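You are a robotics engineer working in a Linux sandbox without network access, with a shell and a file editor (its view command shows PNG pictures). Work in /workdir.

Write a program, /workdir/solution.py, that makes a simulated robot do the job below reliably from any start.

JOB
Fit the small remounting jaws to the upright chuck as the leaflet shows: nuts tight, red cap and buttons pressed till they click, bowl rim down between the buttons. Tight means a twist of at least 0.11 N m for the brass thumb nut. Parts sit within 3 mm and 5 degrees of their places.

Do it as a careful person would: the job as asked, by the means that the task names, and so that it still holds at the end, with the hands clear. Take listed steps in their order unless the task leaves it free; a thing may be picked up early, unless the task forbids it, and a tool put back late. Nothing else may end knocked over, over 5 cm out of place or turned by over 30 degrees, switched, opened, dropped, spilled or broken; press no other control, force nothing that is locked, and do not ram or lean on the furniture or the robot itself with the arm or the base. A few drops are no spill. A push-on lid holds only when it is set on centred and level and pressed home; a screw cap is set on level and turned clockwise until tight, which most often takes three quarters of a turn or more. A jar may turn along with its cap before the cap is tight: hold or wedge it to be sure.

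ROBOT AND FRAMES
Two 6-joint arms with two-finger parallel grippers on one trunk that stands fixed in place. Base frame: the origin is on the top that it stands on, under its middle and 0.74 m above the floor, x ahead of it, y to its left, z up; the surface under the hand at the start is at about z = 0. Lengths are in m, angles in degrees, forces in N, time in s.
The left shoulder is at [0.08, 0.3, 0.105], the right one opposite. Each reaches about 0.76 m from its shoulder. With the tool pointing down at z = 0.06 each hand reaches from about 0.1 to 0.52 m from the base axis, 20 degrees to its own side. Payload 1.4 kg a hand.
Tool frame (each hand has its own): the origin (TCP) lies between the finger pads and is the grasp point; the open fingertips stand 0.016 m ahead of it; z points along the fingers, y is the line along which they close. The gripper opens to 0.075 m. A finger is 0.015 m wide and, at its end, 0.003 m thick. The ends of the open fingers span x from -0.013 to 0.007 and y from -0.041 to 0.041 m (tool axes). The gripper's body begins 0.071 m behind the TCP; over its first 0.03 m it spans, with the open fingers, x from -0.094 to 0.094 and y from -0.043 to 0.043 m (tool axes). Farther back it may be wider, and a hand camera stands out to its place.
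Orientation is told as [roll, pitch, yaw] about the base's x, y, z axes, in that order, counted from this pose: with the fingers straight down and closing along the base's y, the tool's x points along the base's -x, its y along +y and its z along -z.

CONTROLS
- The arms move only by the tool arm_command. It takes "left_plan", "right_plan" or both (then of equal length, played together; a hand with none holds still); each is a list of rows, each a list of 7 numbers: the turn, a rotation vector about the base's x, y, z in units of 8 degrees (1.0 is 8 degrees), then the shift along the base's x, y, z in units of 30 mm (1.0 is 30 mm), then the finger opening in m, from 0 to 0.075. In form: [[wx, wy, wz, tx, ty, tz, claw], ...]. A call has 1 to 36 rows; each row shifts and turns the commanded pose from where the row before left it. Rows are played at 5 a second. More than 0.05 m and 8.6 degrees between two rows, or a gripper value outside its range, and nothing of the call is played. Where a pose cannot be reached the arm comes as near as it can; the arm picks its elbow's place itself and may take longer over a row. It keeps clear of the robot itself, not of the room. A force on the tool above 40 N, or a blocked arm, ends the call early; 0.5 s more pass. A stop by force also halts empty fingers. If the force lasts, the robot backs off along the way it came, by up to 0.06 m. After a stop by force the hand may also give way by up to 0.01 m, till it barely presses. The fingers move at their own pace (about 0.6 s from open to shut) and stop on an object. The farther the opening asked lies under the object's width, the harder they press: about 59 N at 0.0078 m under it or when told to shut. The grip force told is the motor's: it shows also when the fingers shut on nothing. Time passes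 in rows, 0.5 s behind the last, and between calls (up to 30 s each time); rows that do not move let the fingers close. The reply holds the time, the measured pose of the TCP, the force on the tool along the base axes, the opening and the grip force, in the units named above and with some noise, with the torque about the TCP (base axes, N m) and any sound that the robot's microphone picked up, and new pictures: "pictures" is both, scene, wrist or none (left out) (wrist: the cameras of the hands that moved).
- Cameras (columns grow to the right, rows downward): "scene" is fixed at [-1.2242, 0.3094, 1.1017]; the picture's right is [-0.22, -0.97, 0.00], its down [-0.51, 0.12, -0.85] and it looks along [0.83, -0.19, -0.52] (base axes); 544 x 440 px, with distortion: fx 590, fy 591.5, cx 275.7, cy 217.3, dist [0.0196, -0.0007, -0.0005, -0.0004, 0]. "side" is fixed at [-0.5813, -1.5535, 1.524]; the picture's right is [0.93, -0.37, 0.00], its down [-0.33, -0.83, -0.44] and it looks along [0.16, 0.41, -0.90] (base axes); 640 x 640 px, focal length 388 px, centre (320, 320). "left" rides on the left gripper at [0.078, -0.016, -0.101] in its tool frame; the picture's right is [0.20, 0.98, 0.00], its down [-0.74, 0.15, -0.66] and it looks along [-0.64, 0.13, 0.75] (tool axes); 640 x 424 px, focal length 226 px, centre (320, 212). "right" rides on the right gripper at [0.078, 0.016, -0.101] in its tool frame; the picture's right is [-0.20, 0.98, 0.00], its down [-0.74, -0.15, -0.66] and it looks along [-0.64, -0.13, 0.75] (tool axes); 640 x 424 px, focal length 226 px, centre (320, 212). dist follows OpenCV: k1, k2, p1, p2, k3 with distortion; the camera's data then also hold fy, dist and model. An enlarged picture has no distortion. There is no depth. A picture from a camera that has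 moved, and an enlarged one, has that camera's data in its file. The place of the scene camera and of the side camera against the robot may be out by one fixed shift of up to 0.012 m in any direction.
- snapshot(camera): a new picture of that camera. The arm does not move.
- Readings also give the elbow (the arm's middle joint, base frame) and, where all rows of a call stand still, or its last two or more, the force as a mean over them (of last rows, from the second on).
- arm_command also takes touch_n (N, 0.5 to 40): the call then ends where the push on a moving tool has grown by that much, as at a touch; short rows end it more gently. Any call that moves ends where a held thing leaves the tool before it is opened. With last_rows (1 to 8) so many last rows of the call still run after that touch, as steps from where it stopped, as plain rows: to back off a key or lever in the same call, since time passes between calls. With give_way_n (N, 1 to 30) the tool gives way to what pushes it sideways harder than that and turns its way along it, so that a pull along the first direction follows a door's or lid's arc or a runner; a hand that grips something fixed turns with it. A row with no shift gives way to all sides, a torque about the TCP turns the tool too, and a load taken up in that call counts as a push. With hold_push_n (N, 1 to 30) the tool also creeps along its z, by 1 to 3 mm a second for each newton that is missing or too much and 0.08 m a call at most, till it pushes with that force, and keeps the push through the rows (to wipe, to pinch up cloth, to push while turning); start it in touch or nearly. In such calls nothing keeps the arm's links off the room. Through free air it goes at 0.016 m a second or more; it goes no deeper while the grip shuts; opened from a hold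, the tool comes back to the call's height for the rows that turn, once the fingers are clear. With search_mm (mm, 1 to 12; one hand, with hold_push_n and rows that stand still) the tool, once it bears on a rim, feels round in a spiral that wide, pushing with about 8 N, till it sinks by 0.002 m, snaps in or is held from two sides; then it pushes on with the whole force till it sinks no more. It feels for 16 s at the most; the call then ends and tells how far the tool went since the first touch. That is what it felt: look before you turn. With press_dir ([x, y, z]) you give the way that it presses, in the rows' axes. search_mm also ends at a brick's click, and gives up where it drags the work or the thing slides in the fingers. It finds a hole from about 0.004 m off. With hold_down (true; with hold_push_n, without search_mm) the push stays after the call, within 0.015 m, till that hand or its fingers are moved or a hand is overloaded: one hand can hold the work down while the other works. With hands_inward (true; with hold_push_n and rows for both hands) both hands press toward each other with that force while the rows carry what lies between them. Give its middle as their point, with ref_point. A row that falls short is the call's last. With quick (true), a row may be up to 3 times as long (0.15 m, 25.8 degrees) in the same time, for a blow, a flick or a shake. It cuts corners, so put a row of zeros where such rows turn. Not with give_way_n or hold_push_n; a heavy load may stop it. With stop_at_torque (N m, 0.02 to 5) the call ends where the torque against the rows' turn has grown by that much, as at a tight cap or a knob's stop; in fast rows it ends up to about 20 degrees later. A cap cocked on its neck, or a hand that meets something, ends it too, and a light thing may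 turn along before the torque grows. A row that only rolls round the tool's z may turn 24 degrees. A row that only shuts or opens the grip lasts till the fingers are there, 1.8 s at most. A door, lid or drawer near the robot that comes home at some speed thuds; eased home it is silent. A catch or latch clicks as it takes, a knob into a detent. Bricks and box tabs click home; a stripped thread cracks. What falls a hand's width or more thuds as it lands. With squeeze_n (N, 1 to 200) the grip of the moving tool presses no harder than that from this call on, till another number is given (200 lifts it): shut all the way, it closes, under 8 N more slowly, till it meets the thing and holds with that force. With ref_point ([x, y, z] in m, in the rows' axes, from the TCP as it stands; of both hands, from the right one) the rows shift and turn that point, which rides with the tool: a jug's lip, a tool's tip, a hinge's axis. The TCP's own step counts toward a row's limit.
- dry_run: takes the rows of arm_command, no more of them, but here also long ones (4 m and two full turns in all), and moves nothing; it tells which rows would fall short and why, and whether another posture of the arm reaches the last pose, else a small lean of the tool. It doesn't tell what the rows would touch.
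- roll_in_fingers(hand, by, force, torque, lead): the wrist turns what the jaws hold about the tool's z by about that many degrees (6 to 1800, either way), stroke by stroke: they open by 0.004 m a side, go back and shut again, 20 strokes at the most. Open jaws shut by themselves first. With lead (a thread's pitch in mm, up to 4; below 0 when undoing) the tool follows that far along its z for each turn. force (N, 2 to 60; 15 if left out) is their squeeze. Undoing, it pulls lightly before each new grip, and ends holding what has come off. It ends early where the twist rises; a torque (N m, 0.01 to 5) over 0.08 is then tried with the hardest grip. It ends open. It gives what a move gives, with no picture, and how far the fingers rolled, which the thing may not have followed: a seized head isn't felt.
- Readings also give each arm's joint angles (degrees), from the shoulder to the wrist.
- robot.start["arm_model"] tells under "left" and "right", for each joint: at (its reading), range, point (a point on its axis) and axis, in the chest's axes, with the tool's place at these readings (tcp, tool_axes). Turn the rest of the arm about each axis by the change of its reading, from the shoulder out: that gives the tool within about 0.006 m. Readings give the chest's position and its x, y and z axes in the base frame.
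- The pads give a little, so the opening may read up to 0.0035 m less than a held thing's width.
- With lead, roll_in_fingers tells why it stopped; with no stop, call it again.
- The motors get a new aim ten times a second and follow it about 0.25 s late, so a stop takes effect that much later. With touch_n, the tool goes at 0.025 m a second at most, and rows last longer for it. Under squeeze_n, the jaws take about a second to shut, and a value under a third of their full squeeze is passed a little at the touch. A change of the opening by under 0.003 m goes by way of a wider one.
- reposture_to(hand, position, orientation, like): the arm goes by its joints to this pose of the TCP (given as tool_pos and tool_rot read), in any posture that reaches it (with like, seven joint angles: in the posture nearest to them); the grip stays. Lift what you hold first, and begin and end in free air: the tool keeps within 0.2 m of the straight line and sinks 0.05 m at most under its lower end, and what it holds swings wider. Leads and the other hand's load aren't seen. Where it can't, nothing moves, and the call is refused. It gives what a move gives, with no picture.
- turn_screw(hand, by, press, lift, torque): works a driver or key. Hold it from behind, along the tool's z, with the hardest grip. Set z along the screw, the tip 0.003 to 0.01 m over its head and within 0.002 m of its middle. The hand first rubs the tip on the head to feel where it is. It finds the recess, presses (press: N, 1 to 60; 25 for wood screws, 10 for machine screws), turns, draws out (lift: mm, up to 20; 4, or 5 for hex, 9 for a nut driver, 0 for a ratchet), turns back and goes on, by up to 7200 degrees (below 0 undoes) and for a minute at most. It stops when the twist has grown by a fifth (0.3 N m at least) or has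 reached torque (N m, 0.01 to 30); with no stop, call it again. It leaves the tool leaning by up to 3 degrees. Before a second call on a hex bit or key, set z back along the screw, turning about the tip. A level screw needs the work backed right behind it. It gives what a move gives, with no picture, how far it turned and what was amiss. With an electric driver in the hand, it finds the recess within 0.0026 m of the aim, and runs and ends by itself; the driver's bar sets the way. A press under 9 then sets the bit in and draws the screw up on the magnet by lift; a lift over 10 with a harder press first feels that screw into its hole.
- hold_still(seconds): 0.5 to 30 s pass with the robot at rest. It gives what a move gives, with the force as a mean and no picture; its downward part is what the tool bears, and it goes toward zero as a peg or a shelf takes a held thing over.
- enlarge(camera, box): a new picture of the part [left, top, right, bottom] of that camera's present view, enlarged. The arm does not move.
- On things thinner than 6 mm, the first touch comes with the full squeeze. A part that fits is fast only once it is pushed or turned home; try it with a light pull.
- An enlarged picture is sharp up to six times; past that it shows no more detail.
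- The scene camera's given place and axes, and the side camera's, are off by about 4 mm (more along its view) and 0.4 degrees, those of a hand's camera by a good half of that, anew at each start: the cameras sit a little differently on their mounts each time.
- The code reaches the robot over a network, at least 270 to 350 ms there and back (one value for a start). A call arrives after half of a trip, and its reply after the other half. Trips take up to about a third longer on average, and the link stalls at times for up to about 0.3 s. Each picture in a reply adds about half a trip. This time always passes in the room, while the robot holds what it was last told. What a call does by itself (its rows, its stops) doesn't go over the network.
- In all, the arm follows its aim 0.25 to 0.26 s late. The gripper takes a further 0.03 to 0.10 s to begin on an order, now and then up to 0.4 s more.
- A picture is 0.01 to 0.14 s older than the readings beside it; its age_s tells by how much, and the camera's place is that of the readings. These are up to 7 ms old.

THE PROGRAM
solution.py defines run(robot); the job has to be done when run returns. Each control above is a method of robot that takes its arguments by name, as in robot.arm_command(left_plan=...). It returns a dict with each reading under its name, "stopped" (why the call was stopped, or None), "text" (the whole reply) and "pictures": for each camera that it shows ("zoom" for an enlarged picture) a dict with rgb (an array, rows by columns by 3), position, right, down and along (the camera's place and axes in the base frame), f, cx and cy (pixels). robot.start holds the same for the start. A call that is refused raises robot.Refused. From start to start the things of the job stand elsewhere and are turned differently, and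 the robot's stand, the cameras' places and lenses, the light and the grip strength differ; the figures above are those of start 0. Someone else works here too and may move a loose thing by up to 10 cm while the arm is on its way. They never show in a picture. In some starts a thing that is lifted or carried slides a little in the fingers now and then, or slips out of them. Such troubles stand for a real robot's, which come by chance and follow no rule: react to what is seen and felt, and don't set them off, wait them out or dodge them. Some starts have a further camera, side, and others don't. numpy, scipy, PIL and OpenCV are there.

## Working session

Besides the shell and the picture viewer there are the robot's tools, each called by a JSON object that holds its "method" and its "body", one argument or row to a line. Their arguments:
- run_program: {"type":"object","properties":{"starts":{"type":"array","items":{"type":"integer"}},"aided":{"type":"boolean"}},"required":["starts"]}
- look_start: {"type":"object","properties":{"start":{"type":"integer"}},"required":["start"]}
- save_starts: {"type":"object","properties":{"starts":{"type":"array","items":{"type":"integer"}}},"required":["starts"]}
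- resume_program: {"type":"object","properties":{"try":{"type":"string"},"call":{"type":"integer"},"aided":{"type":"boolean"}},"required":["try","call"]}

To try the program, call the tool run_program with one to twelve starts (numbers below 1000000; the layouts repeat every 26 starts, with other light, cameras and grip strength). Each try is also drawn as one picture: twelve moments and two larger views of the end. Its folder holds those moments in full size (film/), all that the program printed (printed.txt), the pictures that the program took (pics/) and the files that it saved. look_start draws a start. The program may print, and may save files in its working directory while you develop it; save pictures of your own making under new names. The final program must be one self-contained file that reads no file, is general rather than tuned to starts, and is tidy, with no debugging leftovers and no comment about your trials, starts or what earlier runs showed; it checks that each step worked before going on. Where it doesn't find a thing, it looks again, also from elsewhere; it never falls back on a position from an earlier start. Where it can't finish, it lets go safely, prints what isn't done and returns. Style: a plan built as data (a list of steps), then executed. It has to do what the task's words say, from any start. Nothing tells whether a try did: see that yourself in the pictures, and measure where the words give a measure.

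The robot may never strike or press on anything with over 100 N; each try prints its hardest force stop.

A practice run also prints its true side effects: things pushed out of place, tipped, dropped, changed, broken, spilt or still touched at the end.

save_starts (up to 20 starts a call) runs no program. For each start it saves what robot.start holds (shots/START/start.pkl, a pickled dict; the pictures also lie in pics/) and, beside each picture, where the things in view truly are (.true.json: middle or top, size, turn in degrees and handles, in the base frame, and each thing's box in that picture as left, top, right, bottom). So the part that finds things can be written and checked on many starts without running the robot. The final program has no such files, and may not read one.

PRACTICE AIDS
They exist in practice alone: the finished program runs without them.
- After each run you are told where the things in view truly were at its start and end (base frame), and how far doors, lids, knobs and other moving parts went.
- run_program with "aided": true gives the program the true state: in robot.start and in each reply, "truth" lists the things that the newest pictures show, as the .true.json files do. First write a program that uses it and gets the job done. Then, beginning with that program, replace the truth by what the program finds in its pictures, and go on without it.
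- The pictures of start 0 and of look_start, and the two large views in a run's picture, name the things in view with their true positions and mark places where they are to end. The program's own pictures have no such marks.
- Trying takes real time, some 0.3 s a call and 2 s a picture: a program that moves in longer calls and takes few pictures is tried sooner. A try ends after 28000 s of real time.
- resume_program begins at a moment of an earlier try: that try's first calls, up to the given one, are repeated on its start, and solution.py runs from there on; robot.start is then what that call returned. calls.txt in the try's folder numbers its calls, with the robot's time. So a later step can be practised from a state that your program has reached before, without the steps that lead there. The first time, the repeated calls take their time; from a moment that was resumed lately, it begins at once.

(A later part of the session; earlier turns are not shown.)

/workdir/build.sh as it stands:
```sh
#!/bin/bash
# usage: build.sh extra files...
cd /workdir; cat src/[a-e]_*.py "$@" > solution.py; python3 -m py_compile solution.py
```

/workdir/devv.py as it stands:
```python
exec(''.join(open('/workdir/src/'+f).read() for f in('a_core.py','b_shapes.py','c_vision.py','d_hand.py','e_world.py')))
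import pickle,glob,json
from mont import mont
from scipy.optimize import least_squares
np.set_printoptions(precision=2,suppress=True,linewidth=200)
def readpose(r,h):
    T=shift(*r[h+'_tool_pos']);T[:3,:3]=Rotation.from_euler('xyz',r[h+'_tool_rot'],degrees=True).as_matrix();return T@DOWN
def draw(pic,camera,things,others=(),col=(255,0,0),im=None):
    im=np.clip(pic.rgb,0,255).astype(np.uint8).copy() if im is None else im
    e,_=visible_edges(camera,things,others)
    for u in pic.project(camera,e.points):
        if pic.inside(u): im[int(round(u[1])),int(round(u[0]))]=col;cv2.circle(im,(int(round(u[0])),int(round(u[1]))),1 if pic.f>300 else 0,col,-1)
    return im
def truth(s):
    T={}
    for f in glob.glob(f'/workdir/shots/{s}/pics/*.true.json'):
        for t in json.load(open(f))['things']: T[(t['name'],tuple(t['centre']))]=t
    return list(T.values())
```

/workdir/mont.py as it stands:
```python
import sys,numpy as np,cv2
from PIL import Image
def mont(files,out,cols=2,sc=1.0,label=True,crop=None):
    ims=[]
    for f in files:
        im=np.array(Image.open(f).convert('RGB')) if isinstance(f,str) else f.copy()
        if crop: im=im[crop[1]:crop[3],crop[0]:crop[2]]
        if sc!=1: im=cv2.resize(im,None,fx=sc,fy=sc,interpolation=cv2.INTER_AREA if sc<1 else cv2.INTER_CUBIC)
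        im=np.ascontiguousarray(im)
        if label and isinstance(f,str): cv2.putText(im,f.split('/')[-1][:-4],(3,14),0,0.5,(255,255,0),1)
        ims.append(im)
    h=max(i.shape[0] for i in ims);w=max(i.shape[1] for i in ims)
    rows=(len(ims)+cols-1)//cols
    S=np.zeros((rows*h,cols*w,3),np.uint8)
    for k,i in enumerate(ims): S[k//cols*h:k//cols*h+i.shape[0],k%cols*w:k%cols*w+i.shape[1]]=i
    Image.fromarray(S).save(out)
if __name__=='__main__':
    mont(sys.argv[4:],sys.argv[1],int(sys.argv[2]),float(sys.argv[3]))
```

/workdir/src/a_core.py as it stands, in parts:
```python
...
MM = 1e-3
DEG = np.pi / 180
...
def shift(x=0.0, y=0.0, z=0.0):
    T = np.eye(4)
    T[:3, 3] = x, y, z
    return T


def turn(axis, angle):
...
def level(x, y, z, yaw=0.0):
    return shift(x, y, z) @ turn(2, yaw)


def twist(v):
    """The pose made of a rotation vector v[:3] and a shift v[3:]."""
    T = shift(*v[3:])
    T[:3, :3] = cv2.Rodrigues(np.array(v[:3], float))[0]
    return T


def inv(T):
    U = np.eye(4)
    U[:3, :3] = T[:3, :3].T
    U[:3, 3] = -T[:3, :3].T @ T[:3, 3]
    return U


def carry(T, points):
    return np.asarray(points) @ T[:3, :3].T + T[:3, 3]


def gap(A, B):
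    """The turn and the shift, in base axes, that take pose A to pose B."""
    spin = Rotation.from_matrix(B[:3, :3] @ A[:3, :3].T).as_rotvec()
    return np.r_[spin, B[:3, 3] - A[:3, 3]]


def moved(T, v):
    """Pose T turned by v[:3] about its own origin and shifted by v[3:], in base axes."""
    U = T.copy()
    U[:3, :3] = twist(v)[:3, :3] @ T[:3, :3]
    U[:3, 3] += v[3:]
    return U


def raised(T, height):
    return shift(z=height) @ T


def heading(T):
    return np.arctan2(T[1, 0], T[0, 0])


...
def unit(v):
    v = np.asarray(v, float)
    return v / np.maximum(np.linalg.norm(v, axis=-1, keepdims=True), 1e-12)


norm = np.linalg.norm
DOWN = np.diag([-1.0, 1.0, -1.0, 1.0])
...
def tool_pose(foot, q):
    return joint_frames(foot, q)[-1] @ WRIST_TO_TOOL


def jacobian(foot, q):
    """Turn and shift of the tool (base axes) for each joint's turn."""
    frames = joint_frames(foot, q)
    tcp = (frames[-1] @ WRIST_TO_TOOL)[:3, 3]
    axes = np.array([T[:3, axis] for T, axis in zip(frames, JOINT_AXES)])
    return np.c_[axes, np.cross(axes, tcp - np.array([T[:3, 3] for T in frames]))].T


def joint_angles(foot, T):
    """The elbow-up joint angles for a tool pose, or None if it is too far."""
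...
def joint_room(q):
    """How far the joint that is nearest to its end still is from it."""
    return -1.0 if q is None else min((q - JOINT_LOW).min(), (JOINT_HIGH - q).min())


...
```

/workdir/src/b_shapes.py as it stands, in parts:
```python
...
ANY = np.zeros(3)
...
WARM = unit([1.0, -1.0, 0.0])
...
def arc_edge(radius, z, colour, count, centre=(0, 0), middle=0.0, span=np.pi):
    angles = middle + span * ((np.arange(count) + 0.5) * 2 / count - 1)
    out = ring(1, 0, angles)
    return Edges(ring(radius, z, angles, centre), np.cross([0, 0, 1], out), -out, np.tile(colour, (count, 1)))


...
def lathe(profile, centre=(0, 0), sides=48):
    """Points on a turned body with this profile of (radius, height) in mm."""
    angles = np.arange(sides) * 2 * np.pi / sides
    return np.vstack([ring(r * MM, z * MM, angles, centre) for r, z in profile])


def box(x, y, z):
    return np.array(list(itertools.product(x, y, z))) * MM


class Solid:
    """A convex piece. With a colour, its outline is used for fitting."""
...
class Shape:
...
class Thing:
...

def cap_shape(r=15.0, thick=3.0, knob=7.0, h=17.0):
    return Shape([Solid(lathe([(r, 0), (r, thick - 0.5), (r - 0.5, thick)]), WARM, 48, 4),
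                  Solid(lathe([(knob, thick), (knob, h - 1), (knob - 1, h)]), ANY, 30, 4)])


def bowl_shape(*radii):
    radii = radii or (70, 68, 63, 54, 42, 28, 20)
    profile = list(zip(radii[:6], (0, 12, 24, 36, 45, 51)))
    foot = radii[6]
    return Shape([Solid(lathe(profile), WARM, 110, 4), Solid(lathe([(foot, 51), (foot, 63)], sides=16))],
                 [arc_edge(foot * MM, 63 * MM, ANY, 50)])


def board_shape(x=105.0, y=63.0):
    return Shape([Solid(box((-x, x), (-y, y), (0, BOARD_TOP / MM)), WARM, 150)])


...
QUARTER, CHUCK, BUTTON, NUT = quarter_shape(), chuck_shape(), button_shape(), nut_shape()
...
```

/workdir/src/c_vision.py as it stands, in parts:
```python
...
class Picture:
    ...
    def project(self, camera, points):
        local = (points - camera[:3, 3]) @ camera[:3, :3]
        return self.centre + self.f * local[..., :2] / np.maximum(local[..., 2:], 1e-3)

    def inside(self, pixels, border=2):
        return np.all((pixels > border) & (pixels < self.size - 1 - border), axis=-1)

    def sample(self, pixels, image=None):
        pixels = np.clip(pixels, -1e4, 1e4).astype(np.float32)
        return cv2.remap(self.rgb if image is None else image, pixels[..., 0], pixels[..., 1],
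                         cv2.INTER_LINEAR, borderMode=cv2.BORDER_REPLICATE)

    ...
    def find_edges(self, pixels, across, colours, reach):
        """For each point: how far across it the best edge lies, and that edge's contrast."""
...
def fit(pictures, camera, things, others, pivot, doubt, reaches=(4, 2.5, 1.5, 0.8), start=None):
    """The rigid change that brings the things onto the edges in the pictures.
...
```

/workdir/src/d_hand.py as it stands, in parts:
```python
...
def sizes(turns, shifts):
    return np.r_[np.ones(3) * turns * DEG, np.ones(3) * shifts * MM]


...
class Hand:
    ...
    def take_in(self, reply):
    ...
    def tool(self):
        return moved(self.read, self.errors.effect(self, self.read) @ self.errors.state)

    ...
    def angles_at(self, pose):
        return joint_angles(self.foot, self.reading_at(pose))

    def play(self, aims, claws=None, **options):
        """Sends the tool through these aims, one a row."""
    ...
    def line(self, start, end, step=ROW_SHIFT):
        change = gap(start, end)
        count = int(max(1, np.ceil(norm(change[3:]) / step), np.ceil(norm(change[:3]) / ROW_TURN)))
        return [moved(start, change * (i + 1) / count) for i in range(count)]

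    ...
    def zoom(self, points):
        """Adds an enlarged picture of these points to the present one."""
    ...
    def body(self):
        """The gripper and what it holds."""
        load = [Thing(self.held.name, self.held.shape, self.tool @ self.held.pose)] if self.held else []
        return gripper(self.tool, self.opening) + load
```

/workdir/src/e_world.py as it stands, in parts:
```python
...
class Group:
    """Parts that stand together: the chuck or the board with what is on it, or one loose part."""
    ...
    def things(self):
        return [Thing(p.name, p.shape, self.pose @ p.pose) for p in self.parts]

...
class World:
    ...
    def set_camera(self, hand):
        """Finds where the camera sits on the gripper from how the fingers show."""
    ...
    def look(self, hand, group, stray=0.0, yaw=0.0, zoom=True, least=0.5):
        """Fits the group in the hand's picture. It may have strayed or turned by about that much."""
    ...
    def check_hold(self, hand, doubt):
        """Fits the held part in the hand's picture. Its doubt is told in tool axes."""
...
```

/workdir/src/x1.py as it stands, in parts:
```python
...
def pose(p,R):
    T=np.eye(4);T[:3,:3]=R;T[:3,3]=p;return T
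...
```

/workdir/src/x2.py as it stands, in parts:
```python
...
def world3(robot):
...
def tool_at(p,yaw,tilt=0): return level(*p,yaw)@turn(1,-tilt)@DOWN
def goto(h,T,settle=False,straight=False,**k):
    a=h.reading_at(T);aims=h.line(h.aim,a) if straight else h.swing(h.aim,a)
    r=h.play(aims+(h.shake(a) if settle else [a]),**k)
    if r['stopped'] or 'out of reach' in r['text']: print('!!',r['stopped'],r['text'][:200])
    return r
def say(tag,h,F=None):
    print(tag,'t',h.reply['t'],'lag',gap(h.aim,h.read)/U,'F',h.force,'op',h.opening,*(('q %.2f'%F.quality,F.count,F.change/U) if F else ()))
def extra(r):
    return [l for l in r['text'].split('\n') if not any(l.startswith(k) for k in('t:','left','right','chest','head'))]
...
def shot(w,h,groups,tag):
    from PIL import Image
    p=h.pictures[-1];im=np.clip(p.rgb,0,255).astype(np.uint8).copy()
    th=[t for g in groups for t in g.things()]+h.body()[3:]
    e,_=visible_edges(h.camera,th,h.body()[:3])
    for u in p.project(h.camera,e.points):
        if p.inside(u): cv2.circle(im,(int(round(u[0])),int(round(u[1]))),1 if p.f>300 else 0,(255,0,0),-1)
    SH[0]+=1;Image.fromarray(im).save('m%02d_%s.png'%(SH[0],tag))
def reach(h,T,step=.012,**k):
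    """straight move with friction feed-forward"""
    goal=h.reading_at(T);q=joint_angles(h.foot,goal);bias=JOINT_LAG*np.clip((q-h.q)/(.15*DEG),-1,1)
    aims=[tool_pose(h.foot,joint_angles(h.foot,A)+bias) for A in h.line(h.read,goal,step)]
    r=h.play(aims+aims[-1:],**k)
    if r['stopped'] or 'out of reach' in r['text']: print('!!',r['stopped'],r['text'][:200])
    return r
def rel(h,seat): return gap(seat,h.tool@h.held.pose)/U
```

View /workdir/v/a.png

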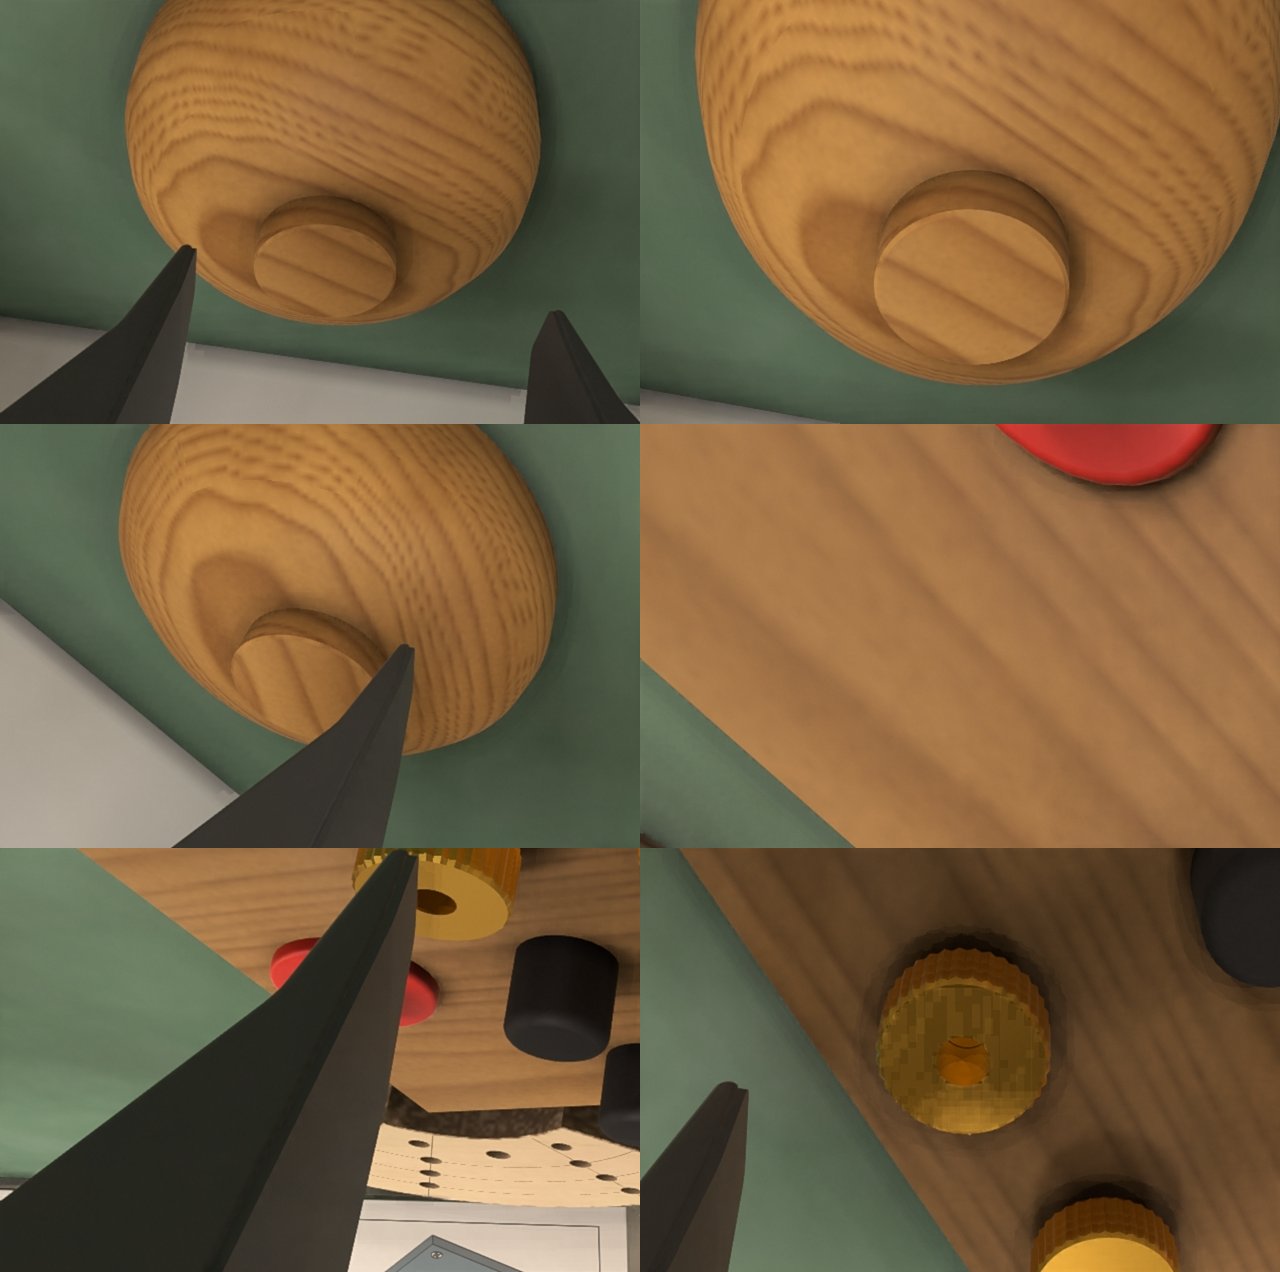

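```bash
cd /workdir; cat > t8.py <<'E'
from devv import *
L=pickle.load(open('runs/008_start3/log.pkl','rb'))
class Replay:
    def __init__(s,start): s.start=start
exec(open('src/x2.py').read())
w=world3(Replay(pickle.load(open('shots/3/start.pkl','rb'))));h=w.hands['left']
h.mount[:3,3]+=np.array([.2,-3,1.1])*MM
V=[]
for tag,n,r,Z in L:
    if n!='left' or tag not in('board','bowl'): continue
    h.take_in(r);h.pictures+=[Picture(z) for z in Z]
    if tag=='board': F=w.look(h,w.board,.0003,0,zoom=False);print('%.2f'%F.quality,F.change/U,F.shares)
    else: V.append((h.camera,h.pictures,h.body()))
S=[]
for cam,P,G in V:
    pts=[]
    for p in P:
        lg=np.log(p.rgb+3);m=(lg[...,0]-lg[...,2]>.5).astype(np.uint8);n,lab=cv2.connectedComponents(m);u=p.project(cam,np.array([[.551,.264,.04]]))[0].astype(int)
        m=(lab==lab[u[1],u[0]]).astype(np.uint8);c=max(cv2.findContours(m,cv2.RETR_EXTERNAL,cv2.CHAIN_APPROX_NONE)[0],key=len)[::8,0].astype(float)
        c=c[p.inside(c,5)];out=unit(c-u);o=p.sample((c+out*5)[None])[0];c=c[o[:,1]>1.1*o[:,0]];out=unit(c-u)
        off,st=p.find_edges(c,-out,np.tile(WARM,(len(c),1)),3);c=c-out*off[:,None]
        pts.append((c-p.centre)/p.f)
    S.append(np.vstack(pts))
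foot=[[(255,268),(396,270),(325,223),(328,317),(280,233),(375,237),(275,302),(378,302)],[(235,285),(429,288),(330,208),(336,364),(262,232),(400,230),(262,338),(403,343)],[(232,245),(270,211),(330,216),(376,252),(250,283),(295,308)]]
Fp=[(np.array(f,float)-P[1].centre)/P[1].f for f,(c,P,G) in zip(foot,V)]
zs=np.array([0,10,20,30,38,45,50,54])
def dist(poly,pts):
    hull=cv2.convexHull((poly*1000).astype(np.float32));return np.array([cv2.pointPolygonTest(hull,(float(x*1000),float(y*1000)),True) for x,y in pts])*.2
def res(x):
    out=[(x[2]-70)*[5][0]*np.ones(1)];prof=list(zip(x[2:10],zs));B=lathe(prof,x[:2]*MM,120);R=lathe([(x[10],63)],x[:2]*MM,120)
    for i,(cam,P,G) in enumerate(V):
        e=x[11+6*i:17+6*i];C=inv(moved(cam,e*U));pr=lambda Q:(lambda l:l[:,:2]/l[:,2:])(carry(C,Q))
        out+=[dist(pr(B),S[i])*.5,dist(pr(R),Fp[i]),e/np.r_[.4,.4,.4,1.5,1.5,1.5]*.5]
    out.append(np.diff(x[2:10],3)*.02)
    return np.concatenate(out)
x=np.r_[551,264,70,69,66,60,53,43,33,20,20,np.zeros(18)]
def jac(x): 
    r=res(x);return np.array([(res(x+.03*e)-r)/.03 for e in np.eye(len(x))]).T
s=least_squares(res,x,jac,loss='soft_l1',f_scale=.2);print(s.x[:11],s.x[11:].reshape(3,6),s.fun.std(),np.median(abs(s.fun)))
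cam,P,G=V[1];cam=moved(cam,s.x[17:23]*U);p=P[1]
for z in(51,52,53,54,55): print(z,p.project(cam,lathe([(s.x[10],z)],s.x[:2]*MM,200))[:,1].min())
E
python3 t8.py
```

```text
0.83 [-0.87  2.15 -0.44 -3.82 -0.16  0.16] [0.63 0.63 1.   0.96 0.79 1.   0.95 0.83 1.   0.95 0.77 1.   1.  ]
0.90 [-0.27  0.13 -0.09  0.38  0.88  0.3 ] [1.   0.7  1.   1.   0.68 0.98 0.98 0.81 0.93 0.98 0.79 1.   1.  ]
0.82 [-0.26  0.11 -0.05  0.19  0.75 -0.47] [0.95 0.33 1.   1.   0.8  1.   0.93 0.55 0.8  0.91 0.71 1.   0.  ]
0.91 [ 0.18  0.04  0.32  0.92  0.75 -0.55] [0.91 0.45 0.95 1.   0.68 1.   1.   0.84 1.   1.   0.79 1.   1.  ]
0.82 [-0.46  0.21 -0.16  1.   -0.72 -1.17] [0.96 0.67 1.   0.7  0.69 0.89 1.   0.73 0.88 0.   0.67 0.82 0.81]
[551.91 266.53  70.01  70.56  69.73  66.33  60.01  52.48  43.75  33.82  22.29] [[ 0.08 -0.02 -0.01 -0.51 -0.11  0.39]
 [ 0.04  0.27 -0.03  0.   -0.29  0.71]
 [ 0.08  0.01  0.02  0.48  0.59  0.77]] 0.15164337650524432 0.067553005839445
51 167.55524971782341
52 170.84941279934753
53 174.16270281791122
54 177.49528684397865
55 180.8473338994704
```

```bash
cd /workdir; python3 - <<'E'
s=open('src/b_shapes.py').read()
a=s.index('def bowl_shape');b=s.index('def board_shape')
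s=s[:a]+'''def bowl_shape():
    profile = [(70, 0), (70, 12), (69.1, 20), (66, 30), (59.7, 38), (52, 45), (43.4, 50), (32, 54)]
    return Shape([Solid(lathe(profile), WARM, 110, 4), Solid(lathe([(22, 54), (22, 63)], sides=16))],
                 [arc_edge(22.1 * MM, 63 * MM, ANY, 50)])


'''+s[b:]
open('src/b_shapes.py','w').write(s)
E
cat > t9.py <<'E'
from devv import *
L=pickle.load(open('runs/008_start3/log.pkl','rb'))
class Replay:
    def __init__(s,start): s.start=start
exec(open('src/x2.py').read())
w=world3(Replay(pickle.load(open('shots/3/start.pkl','rb'))));h=w.hands['left']
h.mount[:3,3]+=np.array([.2,-3,1.1])*MM
ims=[]
for tag,n,r,Z in L:
    if n!='left' or tag!='board': continue
    h.take_in(r);h.pictures+=[Picture(z) for z in Z]
    F=w.look(h,w.board,.0003,0,zoom=False)
    for p in h.pictures[2:]:
        im=draw(p,h.camera,w.board.things(),h.body());ims.append(im)
mont([ims[i] for i in(0,1,2,3,4,6)],'v/a.png',2)
E
python3 t9.py
```

```text
(no output)
```

View /workdir/v/a.png

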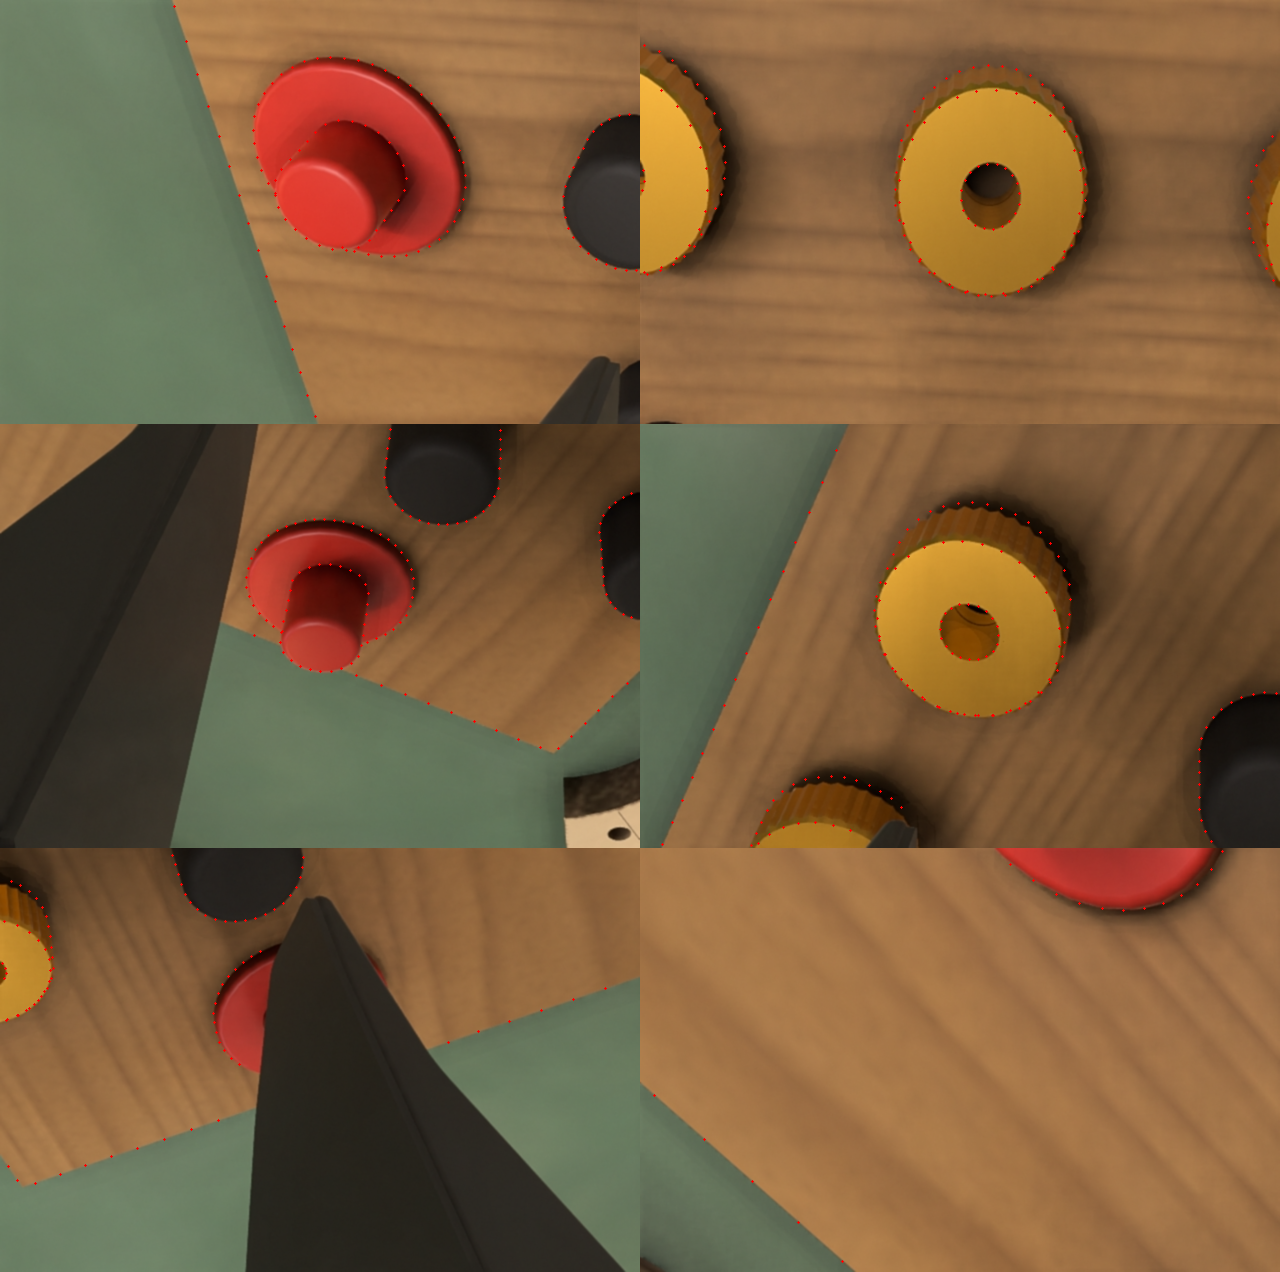

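```bash
cd /workdir; cat > t10.py <<'E'
from devv import *
foot=np.array([.06,-.3,.105])
for z in(.03,.095,.135):
  for tilt in(0,10,20,30,40):
    out=[]
    for yaw in(0,30,60,90,110):
        ok=[r for r in np.arange(.1,.8,.005) if joint_room(joint_angles(foot,level(.06+r,-.3,z,yaw*DEG)@turn(1,-tilt*DEG)@DOWN))>1*DEG]
        out.append('%.2f-%.3f'%(ok[0],ok[-1]) if ok else '-')
    print(z,tilt,out)
# chuck positions from the right start picture / scene
for s in range(26):
    st=pickle.load(open(f'shots/{s}/start.pkl','rb'));tr=truth(s);est=[]
    for c in('scene','side'):
        if c not in st['pictures']: continue
        d=st['pictures'][c];P=Picture(d);cam=np.eye(4);cam[:3,:3]=np.c_[d['right'],d['down'],d['along']];cam[:3,3]=d['position']
        lg=np.log(P.rgb+3);t=np.stack([lg[...,0]-lg[...,1],lg[...,2]-lg[...,1],lg[...,1]],-1).astype(np.float32)
        X,Y=np.meshgrid(np.arange(.2,.45,.004),np.arange(-.3,.35,.004));G=np.stack([X,Y,X*0+.01],-1)
        v=P.sample(P.project(cam,G),t);g=(v[...,0]+v[...,1]<-.16)&(v[...,0]<-.03)
        if g.sum()<50: continue
        v=v-np.median(v[g],0);b=np.exp(-.5*(((v-[.03,.33,-.5])/[.07,.08,.4])**2).sum(-1)).astype(np.float32)
        k=np.ones((33,33),np.float32);k[5:-5,5:-5]=0;sc=cv2.filter2D(b,-1,k/k.sum());i=np.unravel_index(sc.argmax(),sc.shape);est.append((round(float(sc[i]),2),round(X[i],2),round(Y[i],2)))
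    f=lambda n:[tuple(t['centre'][:2]) for t in tr if n in t['name']]
    bt=np.array(f('button')+f('nut')+f('cap')+[(np.nan,np.nan)])
    c=np.array(max(est)[1:]) if est else np.array([np.nan]*2)
    print(s,'chuck',c,max(est)[0] if est else '','dL %.2f dR %.2f'%(norm(c-[.06,.3]),norm(c-[.06,-.3])),'parts dR %.2f-%.2f'%(np.nanmin(norm(bt-[.06,-.3],axis=1)),np.nanmax(norm(bt-[.06,-.3],axis=1))),'dL %.2f-%.2f'%(np.nanmin(norm(bt-[.06,.3],axis=1)),np.nanmax(norm(bt-[.06,.3],axis=1))),'bowl',[round(float(norm(np.array(b)-[.06,y])),2) for b in f('bowl') for y in(.3,-.3)],'q dR',[round(float(norm(np.array(b)-[.06,-.3])),2) for b in f('quarter')])
E
python3 t10.py 2>/dev/null
```

```text
0.03 0 ['0.10-0.450', '0.10-0.460', '0.10-0.475', '0.10-0.495', '0.10-0.510']
0.03 10 ['0.10-0.500', '0.10-0.505', '0.10-0.500', '0.10-0.495', '0.10-0.485']
0.03 20 ['0.10-0.545', '0.10-0.540', '0.10-0.525', '0.10-0.490', '-']
0.03 30 ['0.10-0.590', '0.10-0.580', '0.10-0.545', '0.13-0.485', '-']
0.03 40 ['0.12-0.635', '0.10-0.615', '0.10-0.565', '0.23-0.470', '-']
0.095 0 ['0.10-0.400', '0.10-0.405', '0.10-0.420', '0.10-0.440', '0.10-0.455']
0.095 10 ['0.10-0.470', '0.10-0.465', '0.10-0.455', '0.10-0.440', '0.12-0.425']
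0.095 20 ['0.10-0.520', '0.10-0.515', '0.10-0.490', '0.12-0.435', '-']
0.095 30 ['0.10-0.565', '0.10-0.555', '0.10-0.520', '0.14-0.420', '-']
0.095 40 ['0.10-0.610', '0.10-0.595', '0.13-0.540', '0.23-0.395', '-']
0.135 0 ['0.11-0.340', '0.12-0.345', '0.13-0.360', '0.15-0.385', '0.17-0.400']
0.135 10 ['0.10-0.430', '0.10-0.425', '0.12-0.410', '0.16-0.380', '0.20-0.340']
0.135 20 ['0.10-0.495', '0.10-0.485', '0.12-0.455', '0.19-0.365', '-']
0.135 30 ['0.10-0.545', '0.10-0.530', '0.13-0.490', '0.24-0.330', '-']
0.135 40 ['0.10-0.595', '0.11-0.575', '0.15-0.520', '-', '-']
0 chuck [ 0.36 -0.16] 0.27 dL 0.55 dR 0.33 parts dR 0.43-0.59 dL 0.21-0.36 bowl [0.43, 0.7] q dR [0.16, 0.4, 0.32, 0.5]
1 chuck [ 0.36 -0.16] 0.42 dL 0.55 dR 0.33 parts dR 0.38-0.55 dL 0.28-0.44 bowl [0.5, 0.71] q dR [0.19, 0.22, 0.37, 0.54]
2 chuck [ 0.3  -0.16] 0.18 dL 0.52 dR 0.28 parts dR 0.39-0.53 dL 0.30-1.03 bowl [0.42, 0.65] q dR [0.16, 0.32, 0.4, 0.44]
3 chuck [ 0.2  -0.12] 0.45 dL 0.44 dR 0.23 parts dR 0.46-0.62 dL 0.18-0.34 bowl [0.49, 0.75] q dR [0.17, 0.29, 0.34, 0.53]
4 chuck [ 0.34 -0.16] 0.42 dL 0.54 dR 0.31 parts dR 0.35-0.52 dL 0.21-0.33 bowl [0.42, 0.66] q dR [0.21, 0.17, 0.41, 0.44]
5 chuck [ 0.45 -0.08] 0.4 dL 0.54 dR 0.45 parts dR 0.43-0.59 dL 0.23-0.36 bowl [0.45, 0.66] q dR [0.21, 0.24, 0.4, 0.48]
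6 chuck [ 0.36 -0.04] 0.26 dL 0.45 dR 0.40 parts dR 0.38-0.58 dL 0.21-0.96 bowl [0.48, 0.77] q dR [0.17, 0.33, 0.43, 0.57]
7 chuck [ 0.38 -0.02] 0.3 dL 0.45 dR 0.43 parts dR 0.50-0.67 dL 0.24-0.96 bowl [0.55, 0.82] q dR [0.26, 0.29, 0.42, 0.53]
8 chuck [ 0.35 -0.15] 0.24 dL 0.54 dR 0.33 parts dR 0.48-0.60 dL 0.28-0.41 bowl [0.48, 0.73] q dR [0.19, 0.24, 0.35, 0.34]
9 chuck [ 0.34 -0.17] 0.33 dL 0.55 dR 0.31 parts dR 0.43-0.58 dL 0.30-0.43 bowl [0.54, 0.71] q dR [0.27, 0.24, 0.37, 0.42]
10 chuck [ 0.34 -0.06] 0.3 dL 0.46 dR 0.37 parts dR 0.47-0.65 dL 0.23-0.96 bowl [0.49, 0.81] q dR [0.2, 0.21, 0.41, 0.59]
11 chuck [ 0.36 -0.03] 0.25 dL 0.45 dR 0.40 parts dR 0.50-0.66 dL 0.27-0.38 bowl [0.53, 0.82] q dR [0.22, 0.33, 0.44, 0.38]
12 chuck [ 0.36 -0.08] 0.39 dL 0.48 dR 0.37 parts dR 0.40-0.56 dL 0.18-0.34 bowl [0.35, 0.76] q dR [0.16, 0.27, 0.38, 0.63]
13 chuck [ 0.22 -0.05] 0.16 dL 0.38 dR 0.30 parts dR 0.33-0.52 dL 0.20-0.92 bowl [0.44, 0.75] q dR [0.14, 0.25, 0.34, 0.58]
14 chuck [ 0.35 -0.06] 0.32 dL 0.46 dR 0.38 parts dR 0.32-0.51 dL 0.29-0.96 bowl [0.39, 0.74] q dR [0.16, 0.34, 0.46, 0.6]
15 chuck [ 0.35 -0.15] 0.22 dL 0.54 dR 0.33 parts dR 0.42-0.56 dL 0.28-1.05 bowl [0.48, 0.73] q dR [0.14, 0.26, 0.41, 0.51]
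16 chuck [0.35 0.23] 0.33 dL 0.30 dR 0.60 parts dR 0.77-0.91 dL 0.26-0.36 bowl [0.61, 1.06] q dR [0.3, 0.62, 0.59, 0.83]
17 chuck [ 0.36 -0.15] 0.36 dL 0.54 dR 0.34 parts dR 0.35-0.51 dL 0.24-0.40 bowl [0.48, 0.73] q dR [0.18, 0.44, 0.43, 0.5]
18 chuck [0.23 0.  ] 0.21 dL 0.34 dR 0.34 parts dR 0.31-0.62 dL 0.22-0.87 bowl [0.51, 0.88] q dR [0.21, 0.31, 0.44, 0.62]
19 chuck [ 0.36 -0.16] 0.33 dL 0.55 dR 0.33 parts dR 0.43-0.60 dL 0.25-0.41 bowl [0.51, 0.72] q dR [0.19, 0.34, 0.43, 0.39]
20 chuck [ 0.35 -0.15] 0.4 dL 0.54 dR 0.33 parts dR 0.38-0.56 dL 0.32-1.05 bowl [0.52, 0.73] q dR [0.13, 0.14, 0.31, 0.55]
21 chuck [ 0.3 -0.1] 0.28 dL 0.47 dR 0.31 parts dR 0.38-0.54 dL 0.18-0.34 bowl [0.41, 0.73] q dR [0.13, 0.25, 0.37, 0.52]
22 chuck [ 0.36 -0.05] 0.36 dL 0.46 dR 0.39 parts dR 0.46-0.64 dL 0.25-0.96 bowl [0.52, 0.79] q dR [0.24, 0.52, 0.4, 0.25]
23 chuck [ 0.45 -0.04] 0.15 dL 0.52 dR 0.47 parts dR 0.47-0.72 dL 0.23-0.87 bowl [0.49, 0.88] q dR [0.15, 0.35, 0.31, 0.63]
24 chuck [ 0.37 -0.14] 0.35 dL 0.54 dR 0.35 parts dR 0.46-0.56 dL 0.31-1.05 bowl [0.54, 0.74] q dR [0.26, 0.41, 0.51]
25 chuck [ 0.34 -0.11] 0.31 dL 0.50 dR 0.34 parts dR 0.52-0.61 dL 0.26-1.00 bowl [0.52, 0.78] q dR [0.49, 0.23, 0.39, 0.59]
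```

```bash
cd /workdir; ls runs/010_start3/pics | head -12; head -5 runs/010_start3/calls.txt; python3 - <<'E'
s=open('src/b_shapes.py').read()
s=s.replace("low=3.0","low=5.0").replace("74 * MM","72.5 * MM")
a=s.index('def cap_shape');b=s.index('def bowl_shape')
s=s[:a]+'''def cap_shape(r=14.9, thick=2.6, base=7.0, knob=6.6, h=17.0):
    return Shape([Solid(lathe([(r, thick - 0.8), (r, thick)]), WARM, 48, 4),
                  Solid(lathe([(base, 3), (knob, h - 1), (knob - 1, h)]), ANY, 30, 4)])


'''+s[b:]
open('src/b_shapes.py','w').write(s)
E
cat >> src/x2.py <<'E'
KP=np.array([80,80,80,10,10,10.])
def pushing(h,T,force):
    q=h.angles_at(T);return tool_pose(h.foot,q+jacobian(h.foot,q).T@np.r_[0,0,0,0,0,-force]/KP)
def grip_at(z,yaw,tilt):
    return shift(z=z+max(.7,7*np.sin(tilt)-1.2*np.cos(tilt))*MM)@turn(2,yaw)@turn(1,-tilt)@DOWN@shift(-1*MM,0,-14.3*MM)
def azim(h,p): return np.arctan2(p[1]-h.foot[1],p[0]-h.foot[0])
def flat(T): return shift(*T[:3,3])
def height(h,T):
    for z in np.arange(.15,0,-.005):
        A=T.copy();A[2,3]=z
        if joint_room(h.angles_at(A))>.5*DEG: return A
def travel(h,T,**k):
    goto(h,height(h,h.tool),straight=True);goto(h,height(h,T));return goto(h,T,straight=True,**k)
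def pick(w,h,part,z,tilt,width):
    b=w.board;yaw=heading(b.pose)+np.pi/2
    def grasp(): return flat(b.pose@part.pose)@grip_at(z,yaw,tilt)
    h.claw=width+.016
    travel(h,raised(grasp(),.03),settle=True,pictures='wrist');say('hover',h,w.look(h,b,.003,.5*DEG))
    reach(h,grasp(),pictures='wrist');say('down',h,w.look(h,b,.0003,.1*DEG));print(gap(grasp(),h.tool)/U)
    r=h.play([h.aim]*4,[0]*4,pictures='wrist');say('shut',h,w.look(h,b,.0005,.1*DEG));print(extra(r),r[h.name+'_finger_force']);shot(w,h,[b],'shut')
    h.held=Thing(part.name,part.shape,inv(h.tool)@flat(b.pose@part.pose)@turn(2,yaw));b.parts.remove(part);h.first=h.held.pose
    r=reach(h,raised(h.tool,.025),pictures='wrist');print(extra(r));h.zoom(carry(h.tool@h.held.pose,box((-15,15),(-15,15),(-12,17))));say('lift',h,hold(h));shot(w,h,[],'lift')
def hold(h):
    h.held.pose=h.first;return w_.check_hold(h,np.r_[.3*DEG,1.5*DEG,.3*DEG,.7*MM,.5*MM,.7*MM])
def place(w,h,seat_,depth,forces,width):
    def seat():
        S=flat(w.chuck.pose@seat_);return S@turn(2,azim(h,S[:3,3]))
    def over(z): return raised(seat(),z)@inv(h.held.pose)
    def see(tag):
        F=w.look(h,w.chuck);h.zoom(carry(h.tool@h.held.pose,box((-15,15),(-15,15),(-12,17))));G=hold(h)
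        say(tag,h,F);print('   hold %.2f'%G.quality,G.count,G.change/U,'rel',rel(h,seat()),'tip',(carry(h.tool@h.held.pose,[0,0,-depth])-seat()[:3,3])/MM,extra(h.reply))
        return (carry(h.tool@h.held.pose,[0,0,-depth])-seat()[:3,3])/MM
    travel(h,over(depth+.015),settle=True,pictures='wrist');see('far')
    for i in range(4):
        reach(h,over(depth+.004),pictures='wrist');e=see('near')
        if norm(e[:2])<.5: break
    shot(w,h,[w.chuck],'near')
    reach(h,over(0),pictures='wrist');see('low');shot(w,h,[w.chuck],'low')
    for f in forces:
        h.play(h.line(h.aim,pushing(h,over(0),f),.01)+[pushing(h,over(0),f)]*2,pictures='wrist');see('push%d'%f)
    shot(w,h,[w.chuck],'pushed')
    h.play([h.read]*2);h.play([h.aim]*3,[width+.008]*3);held=h.held;h.held=None
    reach(h,raised(h.tool,.035),pictures='wrist');say('up',h,w.look(h,w.chuck))
    w.chuck.parts.append(Thing(held.name,held.shape,seat_));shot(w,h,[w.chuck],'up')
def quarter(w,h,q,side,th):
    def grasp(): return q.pose@shift(.063,0,.0165)@turn(2,side*90*DEG)@DOWN@shift(.003)
    h.claw=.075
    travel(h,raised(grasp(),.035),settle=True,pictures='wrist');say('q',h,w.look(h,q,.004,1*DEG,least=.8))
    reach(h,grasp());r=h.play([h.aim]*4,[0]*4,pictures='wrist');say('shut',h,w.look(h,q,.002,2*DEG,least=.8))
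    h.held=Thing('quarter',QUARTER,inv(h.tool)@q.pose);w.groups.remove(q)
    def seat(): return w.chuck.pose@turn(2,th*DEG)
    def over(z): return raised(seat(),z)@inv(h.held.pose)
    travel(h,over(.03),settle=True,pictures='wrist')
    for i in range(5):
        F=w.look(h,w.chuck);G=w.check_hold(h,sizes(2,2));print('q %.2f %.2f'%(F.quality,G.quality),'rel',rel(h,seat()))
        if i and norm(rel(h,seat())[3:5])<.5: break
        reach(h,over(.021),pictures='wrist')
    reach(h,over(0),step=.005,pictures='wrist');F=w.look(h,w.chuck);G=w.check_hold(h,sizes(2,2));say('low',h);print('q %.2f %.2f'%(F.quality,G.quality),'rel',rel(h,seat()))
    h.play([h.read]*2);h.play([h.aim]*3,[.066]*3);h.held=None
    reach(h,raised(h.tool,.04),pictures='wrist');t=Thing('quarter',QUARTER,seat());h.zoom(carry(w.chuck.pose,box((-90,90),(-90,90),(0,))))
    w.groups.append(Group('t',np.eye(4),[t]));say('up',h,w.look(h,w.chuck));w.groups.pop()
    F=fit(h.pictures,h.camera,[t],h.body(),seat()@shift(.046),np.diag(sizes(3,1)**2));print('placed %.2f'%F.quality,F.change/U)
    w.chuck.parts.append(Thing('quarter',QUARTER,turn(2,th*DEG)@shift(.046)@twist(F.change)@shift(-.046)))
E
cat > src/x3.py <<'E'
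def run(robot):
    global w_
    w=w_=world3(robot);R=w.hands['right'];L=w.hands['left']
    w.set_camera(R);w.set_camera(L)
    goto(R,tool_at([.31,-.2,.14],35*DEG),pictures='wrist');say('chuck',R,w.look(R,w.chuck));goto(R,tool_at([.3,-.4,.14],0))
    goto(L,tool_at([.3,.17,.14],0),pictures='wrist');say('board',L,w.look(L,w.board,.003,DEG))
    P=w.board.parts[:]
    pick(w,L,P[1],.0055,20*DEG,.014);place(w,L,shift(z=-.008),.008,(5,10,15,20,25),.014)
    travel(L,tool_at([.3,.25,.14],0))
    quarter(w,R,w.qs[0],-1,90);travel(R,tool_at([.3,-.4,.14],0))
    pick(w,L,P[4],.003,20*DEG,.022);place(w,L,turn(2,90*DEG)@shift(.046,0,.012),.005,(3,),.022)
    travel(L,tool_at([.3,.25,.14],0))
E
./build.sh src/x2.py src/x3.py
```

```text
000_left.json
000_left.png
000_right.json
000_right.png
000_scene.json
000_scene.png
000_side.json
000_side.png
001_zoom.json
001_zoom.png
002_right.json
002_right.png
1 0.2 s enlarge
2 2.5 s arm_command
3 3.1 s enlarge
4 7.7 s arm_command
5 11.3 s arm_command
```

{"method": "run_program", "body": {
  "starts": [3]
}}

```text
start 3: the program crashed; ended at 67 s after 53 calls; force stops 0; side effects: rj cap is still touched; picture: runs/012_start3/film.png
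truly, at the start (base frame, m): small plywood quarter middle [0.213, -0.364, 0.006], turned 2.0 degrees; small plywood quarter middle [0.17, -0.036, 0.006], turned 151.0 degrees; small plywood quarter middle [0.394, -0.261, 0.006], turned -69.0 degrees; small plywood quarter middle [0.439, 0.074, 0.006], turned -90.0 degrees; rough ash bowl middle [0.551, 0.264, 0.032], turned -109.0 degrees; red dust cap middle [0.317, 0.084, 0.023], turned -81.0 degrees; brass thumb nut middle [0.233, 0.244, 0.025], turned -127.0 degrees; black jaw button middle [0.291, 0.25, 0.021], turned -81.0 degrees; black jaw button middle [0.333, 0.256, 0.021], turned -81.0 degrees; brass thumb nut middle [0.256, 0.202, 0.025], turned -81.0 degrees; black jaw button middle [0.298, 0.208, 0.021], turned -81.0 degrees; black jaw button middle [0.339, 0.215, 0.021], turned -81.0 degrees; brass thumb nut middle [0.262, 0.161, 0.025], turned -81.0 degrees; black jaw button middle [0.304, 0.167, 0.021], turned -81.0 degrees; black jaw button middle [0.345, 0.173, 0.021], turned -81.0 degrees; brass thumb nut middle [0.269, 0.119, 0.025], turned -81.0 degrees
truly, at the end (base frame, m): small plywood quarter middle [0.213, -0.364, 0.006], turned 2.0 degrees; small plywood quarter middle [0.17, -0.036, 0.006], turned 151.0 degrees; small plywood quarter middle [0.394, -0.261, 0.006], turned -69.0 degrees; small plywood quarter middle [0.439, 0.074, 0.006], turned -90.0 degrees; rough ash bowl middle [0.551, 0.264, 0.032], turned -109.0 degrees; red dust cap middle [0.298, -0.11, 0.069], turned -148.0 degrees; brass thumb nut middle [0.233, 0.244, 0.025], turned -127.0 degrees; brass thumb nut middle [0.256, 0.202, 0.025], turned -81.0 degrees; brass thumb nut middle [0.262, 0.161, 0.025], turned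 -81.0 degrees; black jaw button middle [0.304, 0.167, 0.021], turned -81.0 degrees; black jaw button middle [0.345, 0.173, 0.021], turned -81.0 degrees; brass thumb nut middle [0.269, 0.119, 0.025], turned -81.0 degrees; black jaw button middle [0.31, 0.125, 0.021], turned -81.0 degrees; black jaw button middle [0.352, 0.132, 0.021], turned -81.0 degrees; padauk wedge middle [0.313, -0.565, 0.012], turned -90.0 degrees; maple wedge middle [0.243, -0.565, 0.012], turned -90.0 degrees
 -0.07 -0.03 -0.69  0.92] tip [ 0.01 -0.72 -7.08] []
push5 t 51.8 lag [-3.15 -1.99 -0.15  4.15 -8.42 17.87] F [-1.4   1.03  3.89] op 0.0125 q 0.66 118 [ 0.04 -0.02  0.04 -0.18  0.34 -0.75]
   hold 0.44 17 [-0.03  0.2   0.   -0.27  0.25  0.02] rel [ 0.07 -0.21 -0.14 -0.14 -0.28  0.45] tip [-0.11 -0.27 -7.55] []
push10 t 55.2 lag [ -6.22  -3.64  -0.17   8.95 -17.19  33.46] F [ 0.68 -1.46  9.9 ] op 0.0125 q 0.00 68 [-0.06 -0.06  0.04  0.11  0.23 -0.1 ]
   hold 0.46 18 [-0.03  0.08 -0.   -0.25  0.28  0.01] rel [ 0.24 -0.11 -0.14 -0.34  0.21 -1.46] tip [-0.33  0.24 -9.46] ['heard: snap']
push15 t 58.2 lag [ -9.19  -5.46  -0.21  13.78 -26.34  48.82] F [-0.49  0.09 14.05] op 0.0125 q 0.00 57 [ 0.03 -0.04  0.05 -0.13  0.31 -0.22]
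   hold 0.44 17 [-0.02  0.02 -0.   -0.28  0.28  0.06] rel [ 0.51 -0.17 -0.17 -0.7   0.71 -2.27] tip [ -0.68   0.78 -10.27] []
push20 t 61.3 lag [-12.25  -7.11  -0.29  19.03 -36.02  63.38] F [-0.16 -0.71 19.1 ] op 0.0125 q 0.00 40 [ 0.02 -0.04 -0.16  0.13  0.31 -0.09]
   hold 0.41 16 [-0.03  0.03 -0.   -0.29  0.28  0.06] rel [ 0.68 -0.07 -0.27 -1.03  1.18 -2.99] tip [ -1.02   1.28 -10.99] []
push25 t 64.6 lag [-14.84  -8.59  -0.35  23.78 -44.68  75.12] F [-1.87  1.33 22.34] op 0.0125 q 0.00 20 [ 0.   -0.01  0.1  -0.23 -0.01 -0.09]
   hold 0.44 17 [-0.02  0.03 -0.   -0.26  0.28  0.03] rel [ 1.34  0.19 -0.32 -2.17  3.35 -5.64] tip [ -2.19   3.53 -13.64] []
Traceback (most recent call last):
  File "solution.py", line 917, in run
    pick(w,L,P[1],.0055,20*DEG,.014);place(w,L,shift(z=-.008),.008,(5,10,15,20,25),.014)
                                     ~~~~~^^^^^^^^^^^^^^^^^^^^^^^^^^^^^^^^^^^^^^^^^^^^^^
  File "solution.py", line 888, in place
    h.play([h.read]*2);h.play([h.aim]*3,[width+.008]*3);held=h.held;h.held=None
    ~~~~~~^^^^^^^^^^^^
  File "solution.py", line 663, in play
    reply = self.take_in(self.robot.arm_command(**{self.name + "_plan": rows[:MOST_ROWS]}, **extra))
                         ~~~~~~~~~~~~~~~~~~~~~~^^^^^^^^^^^^^^^^^^^^^^^^^^^^^^^^^^^^^^^^^^^^^^^^^^^^
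Refused: row 1 steps farther than a row can; nothing moved
```

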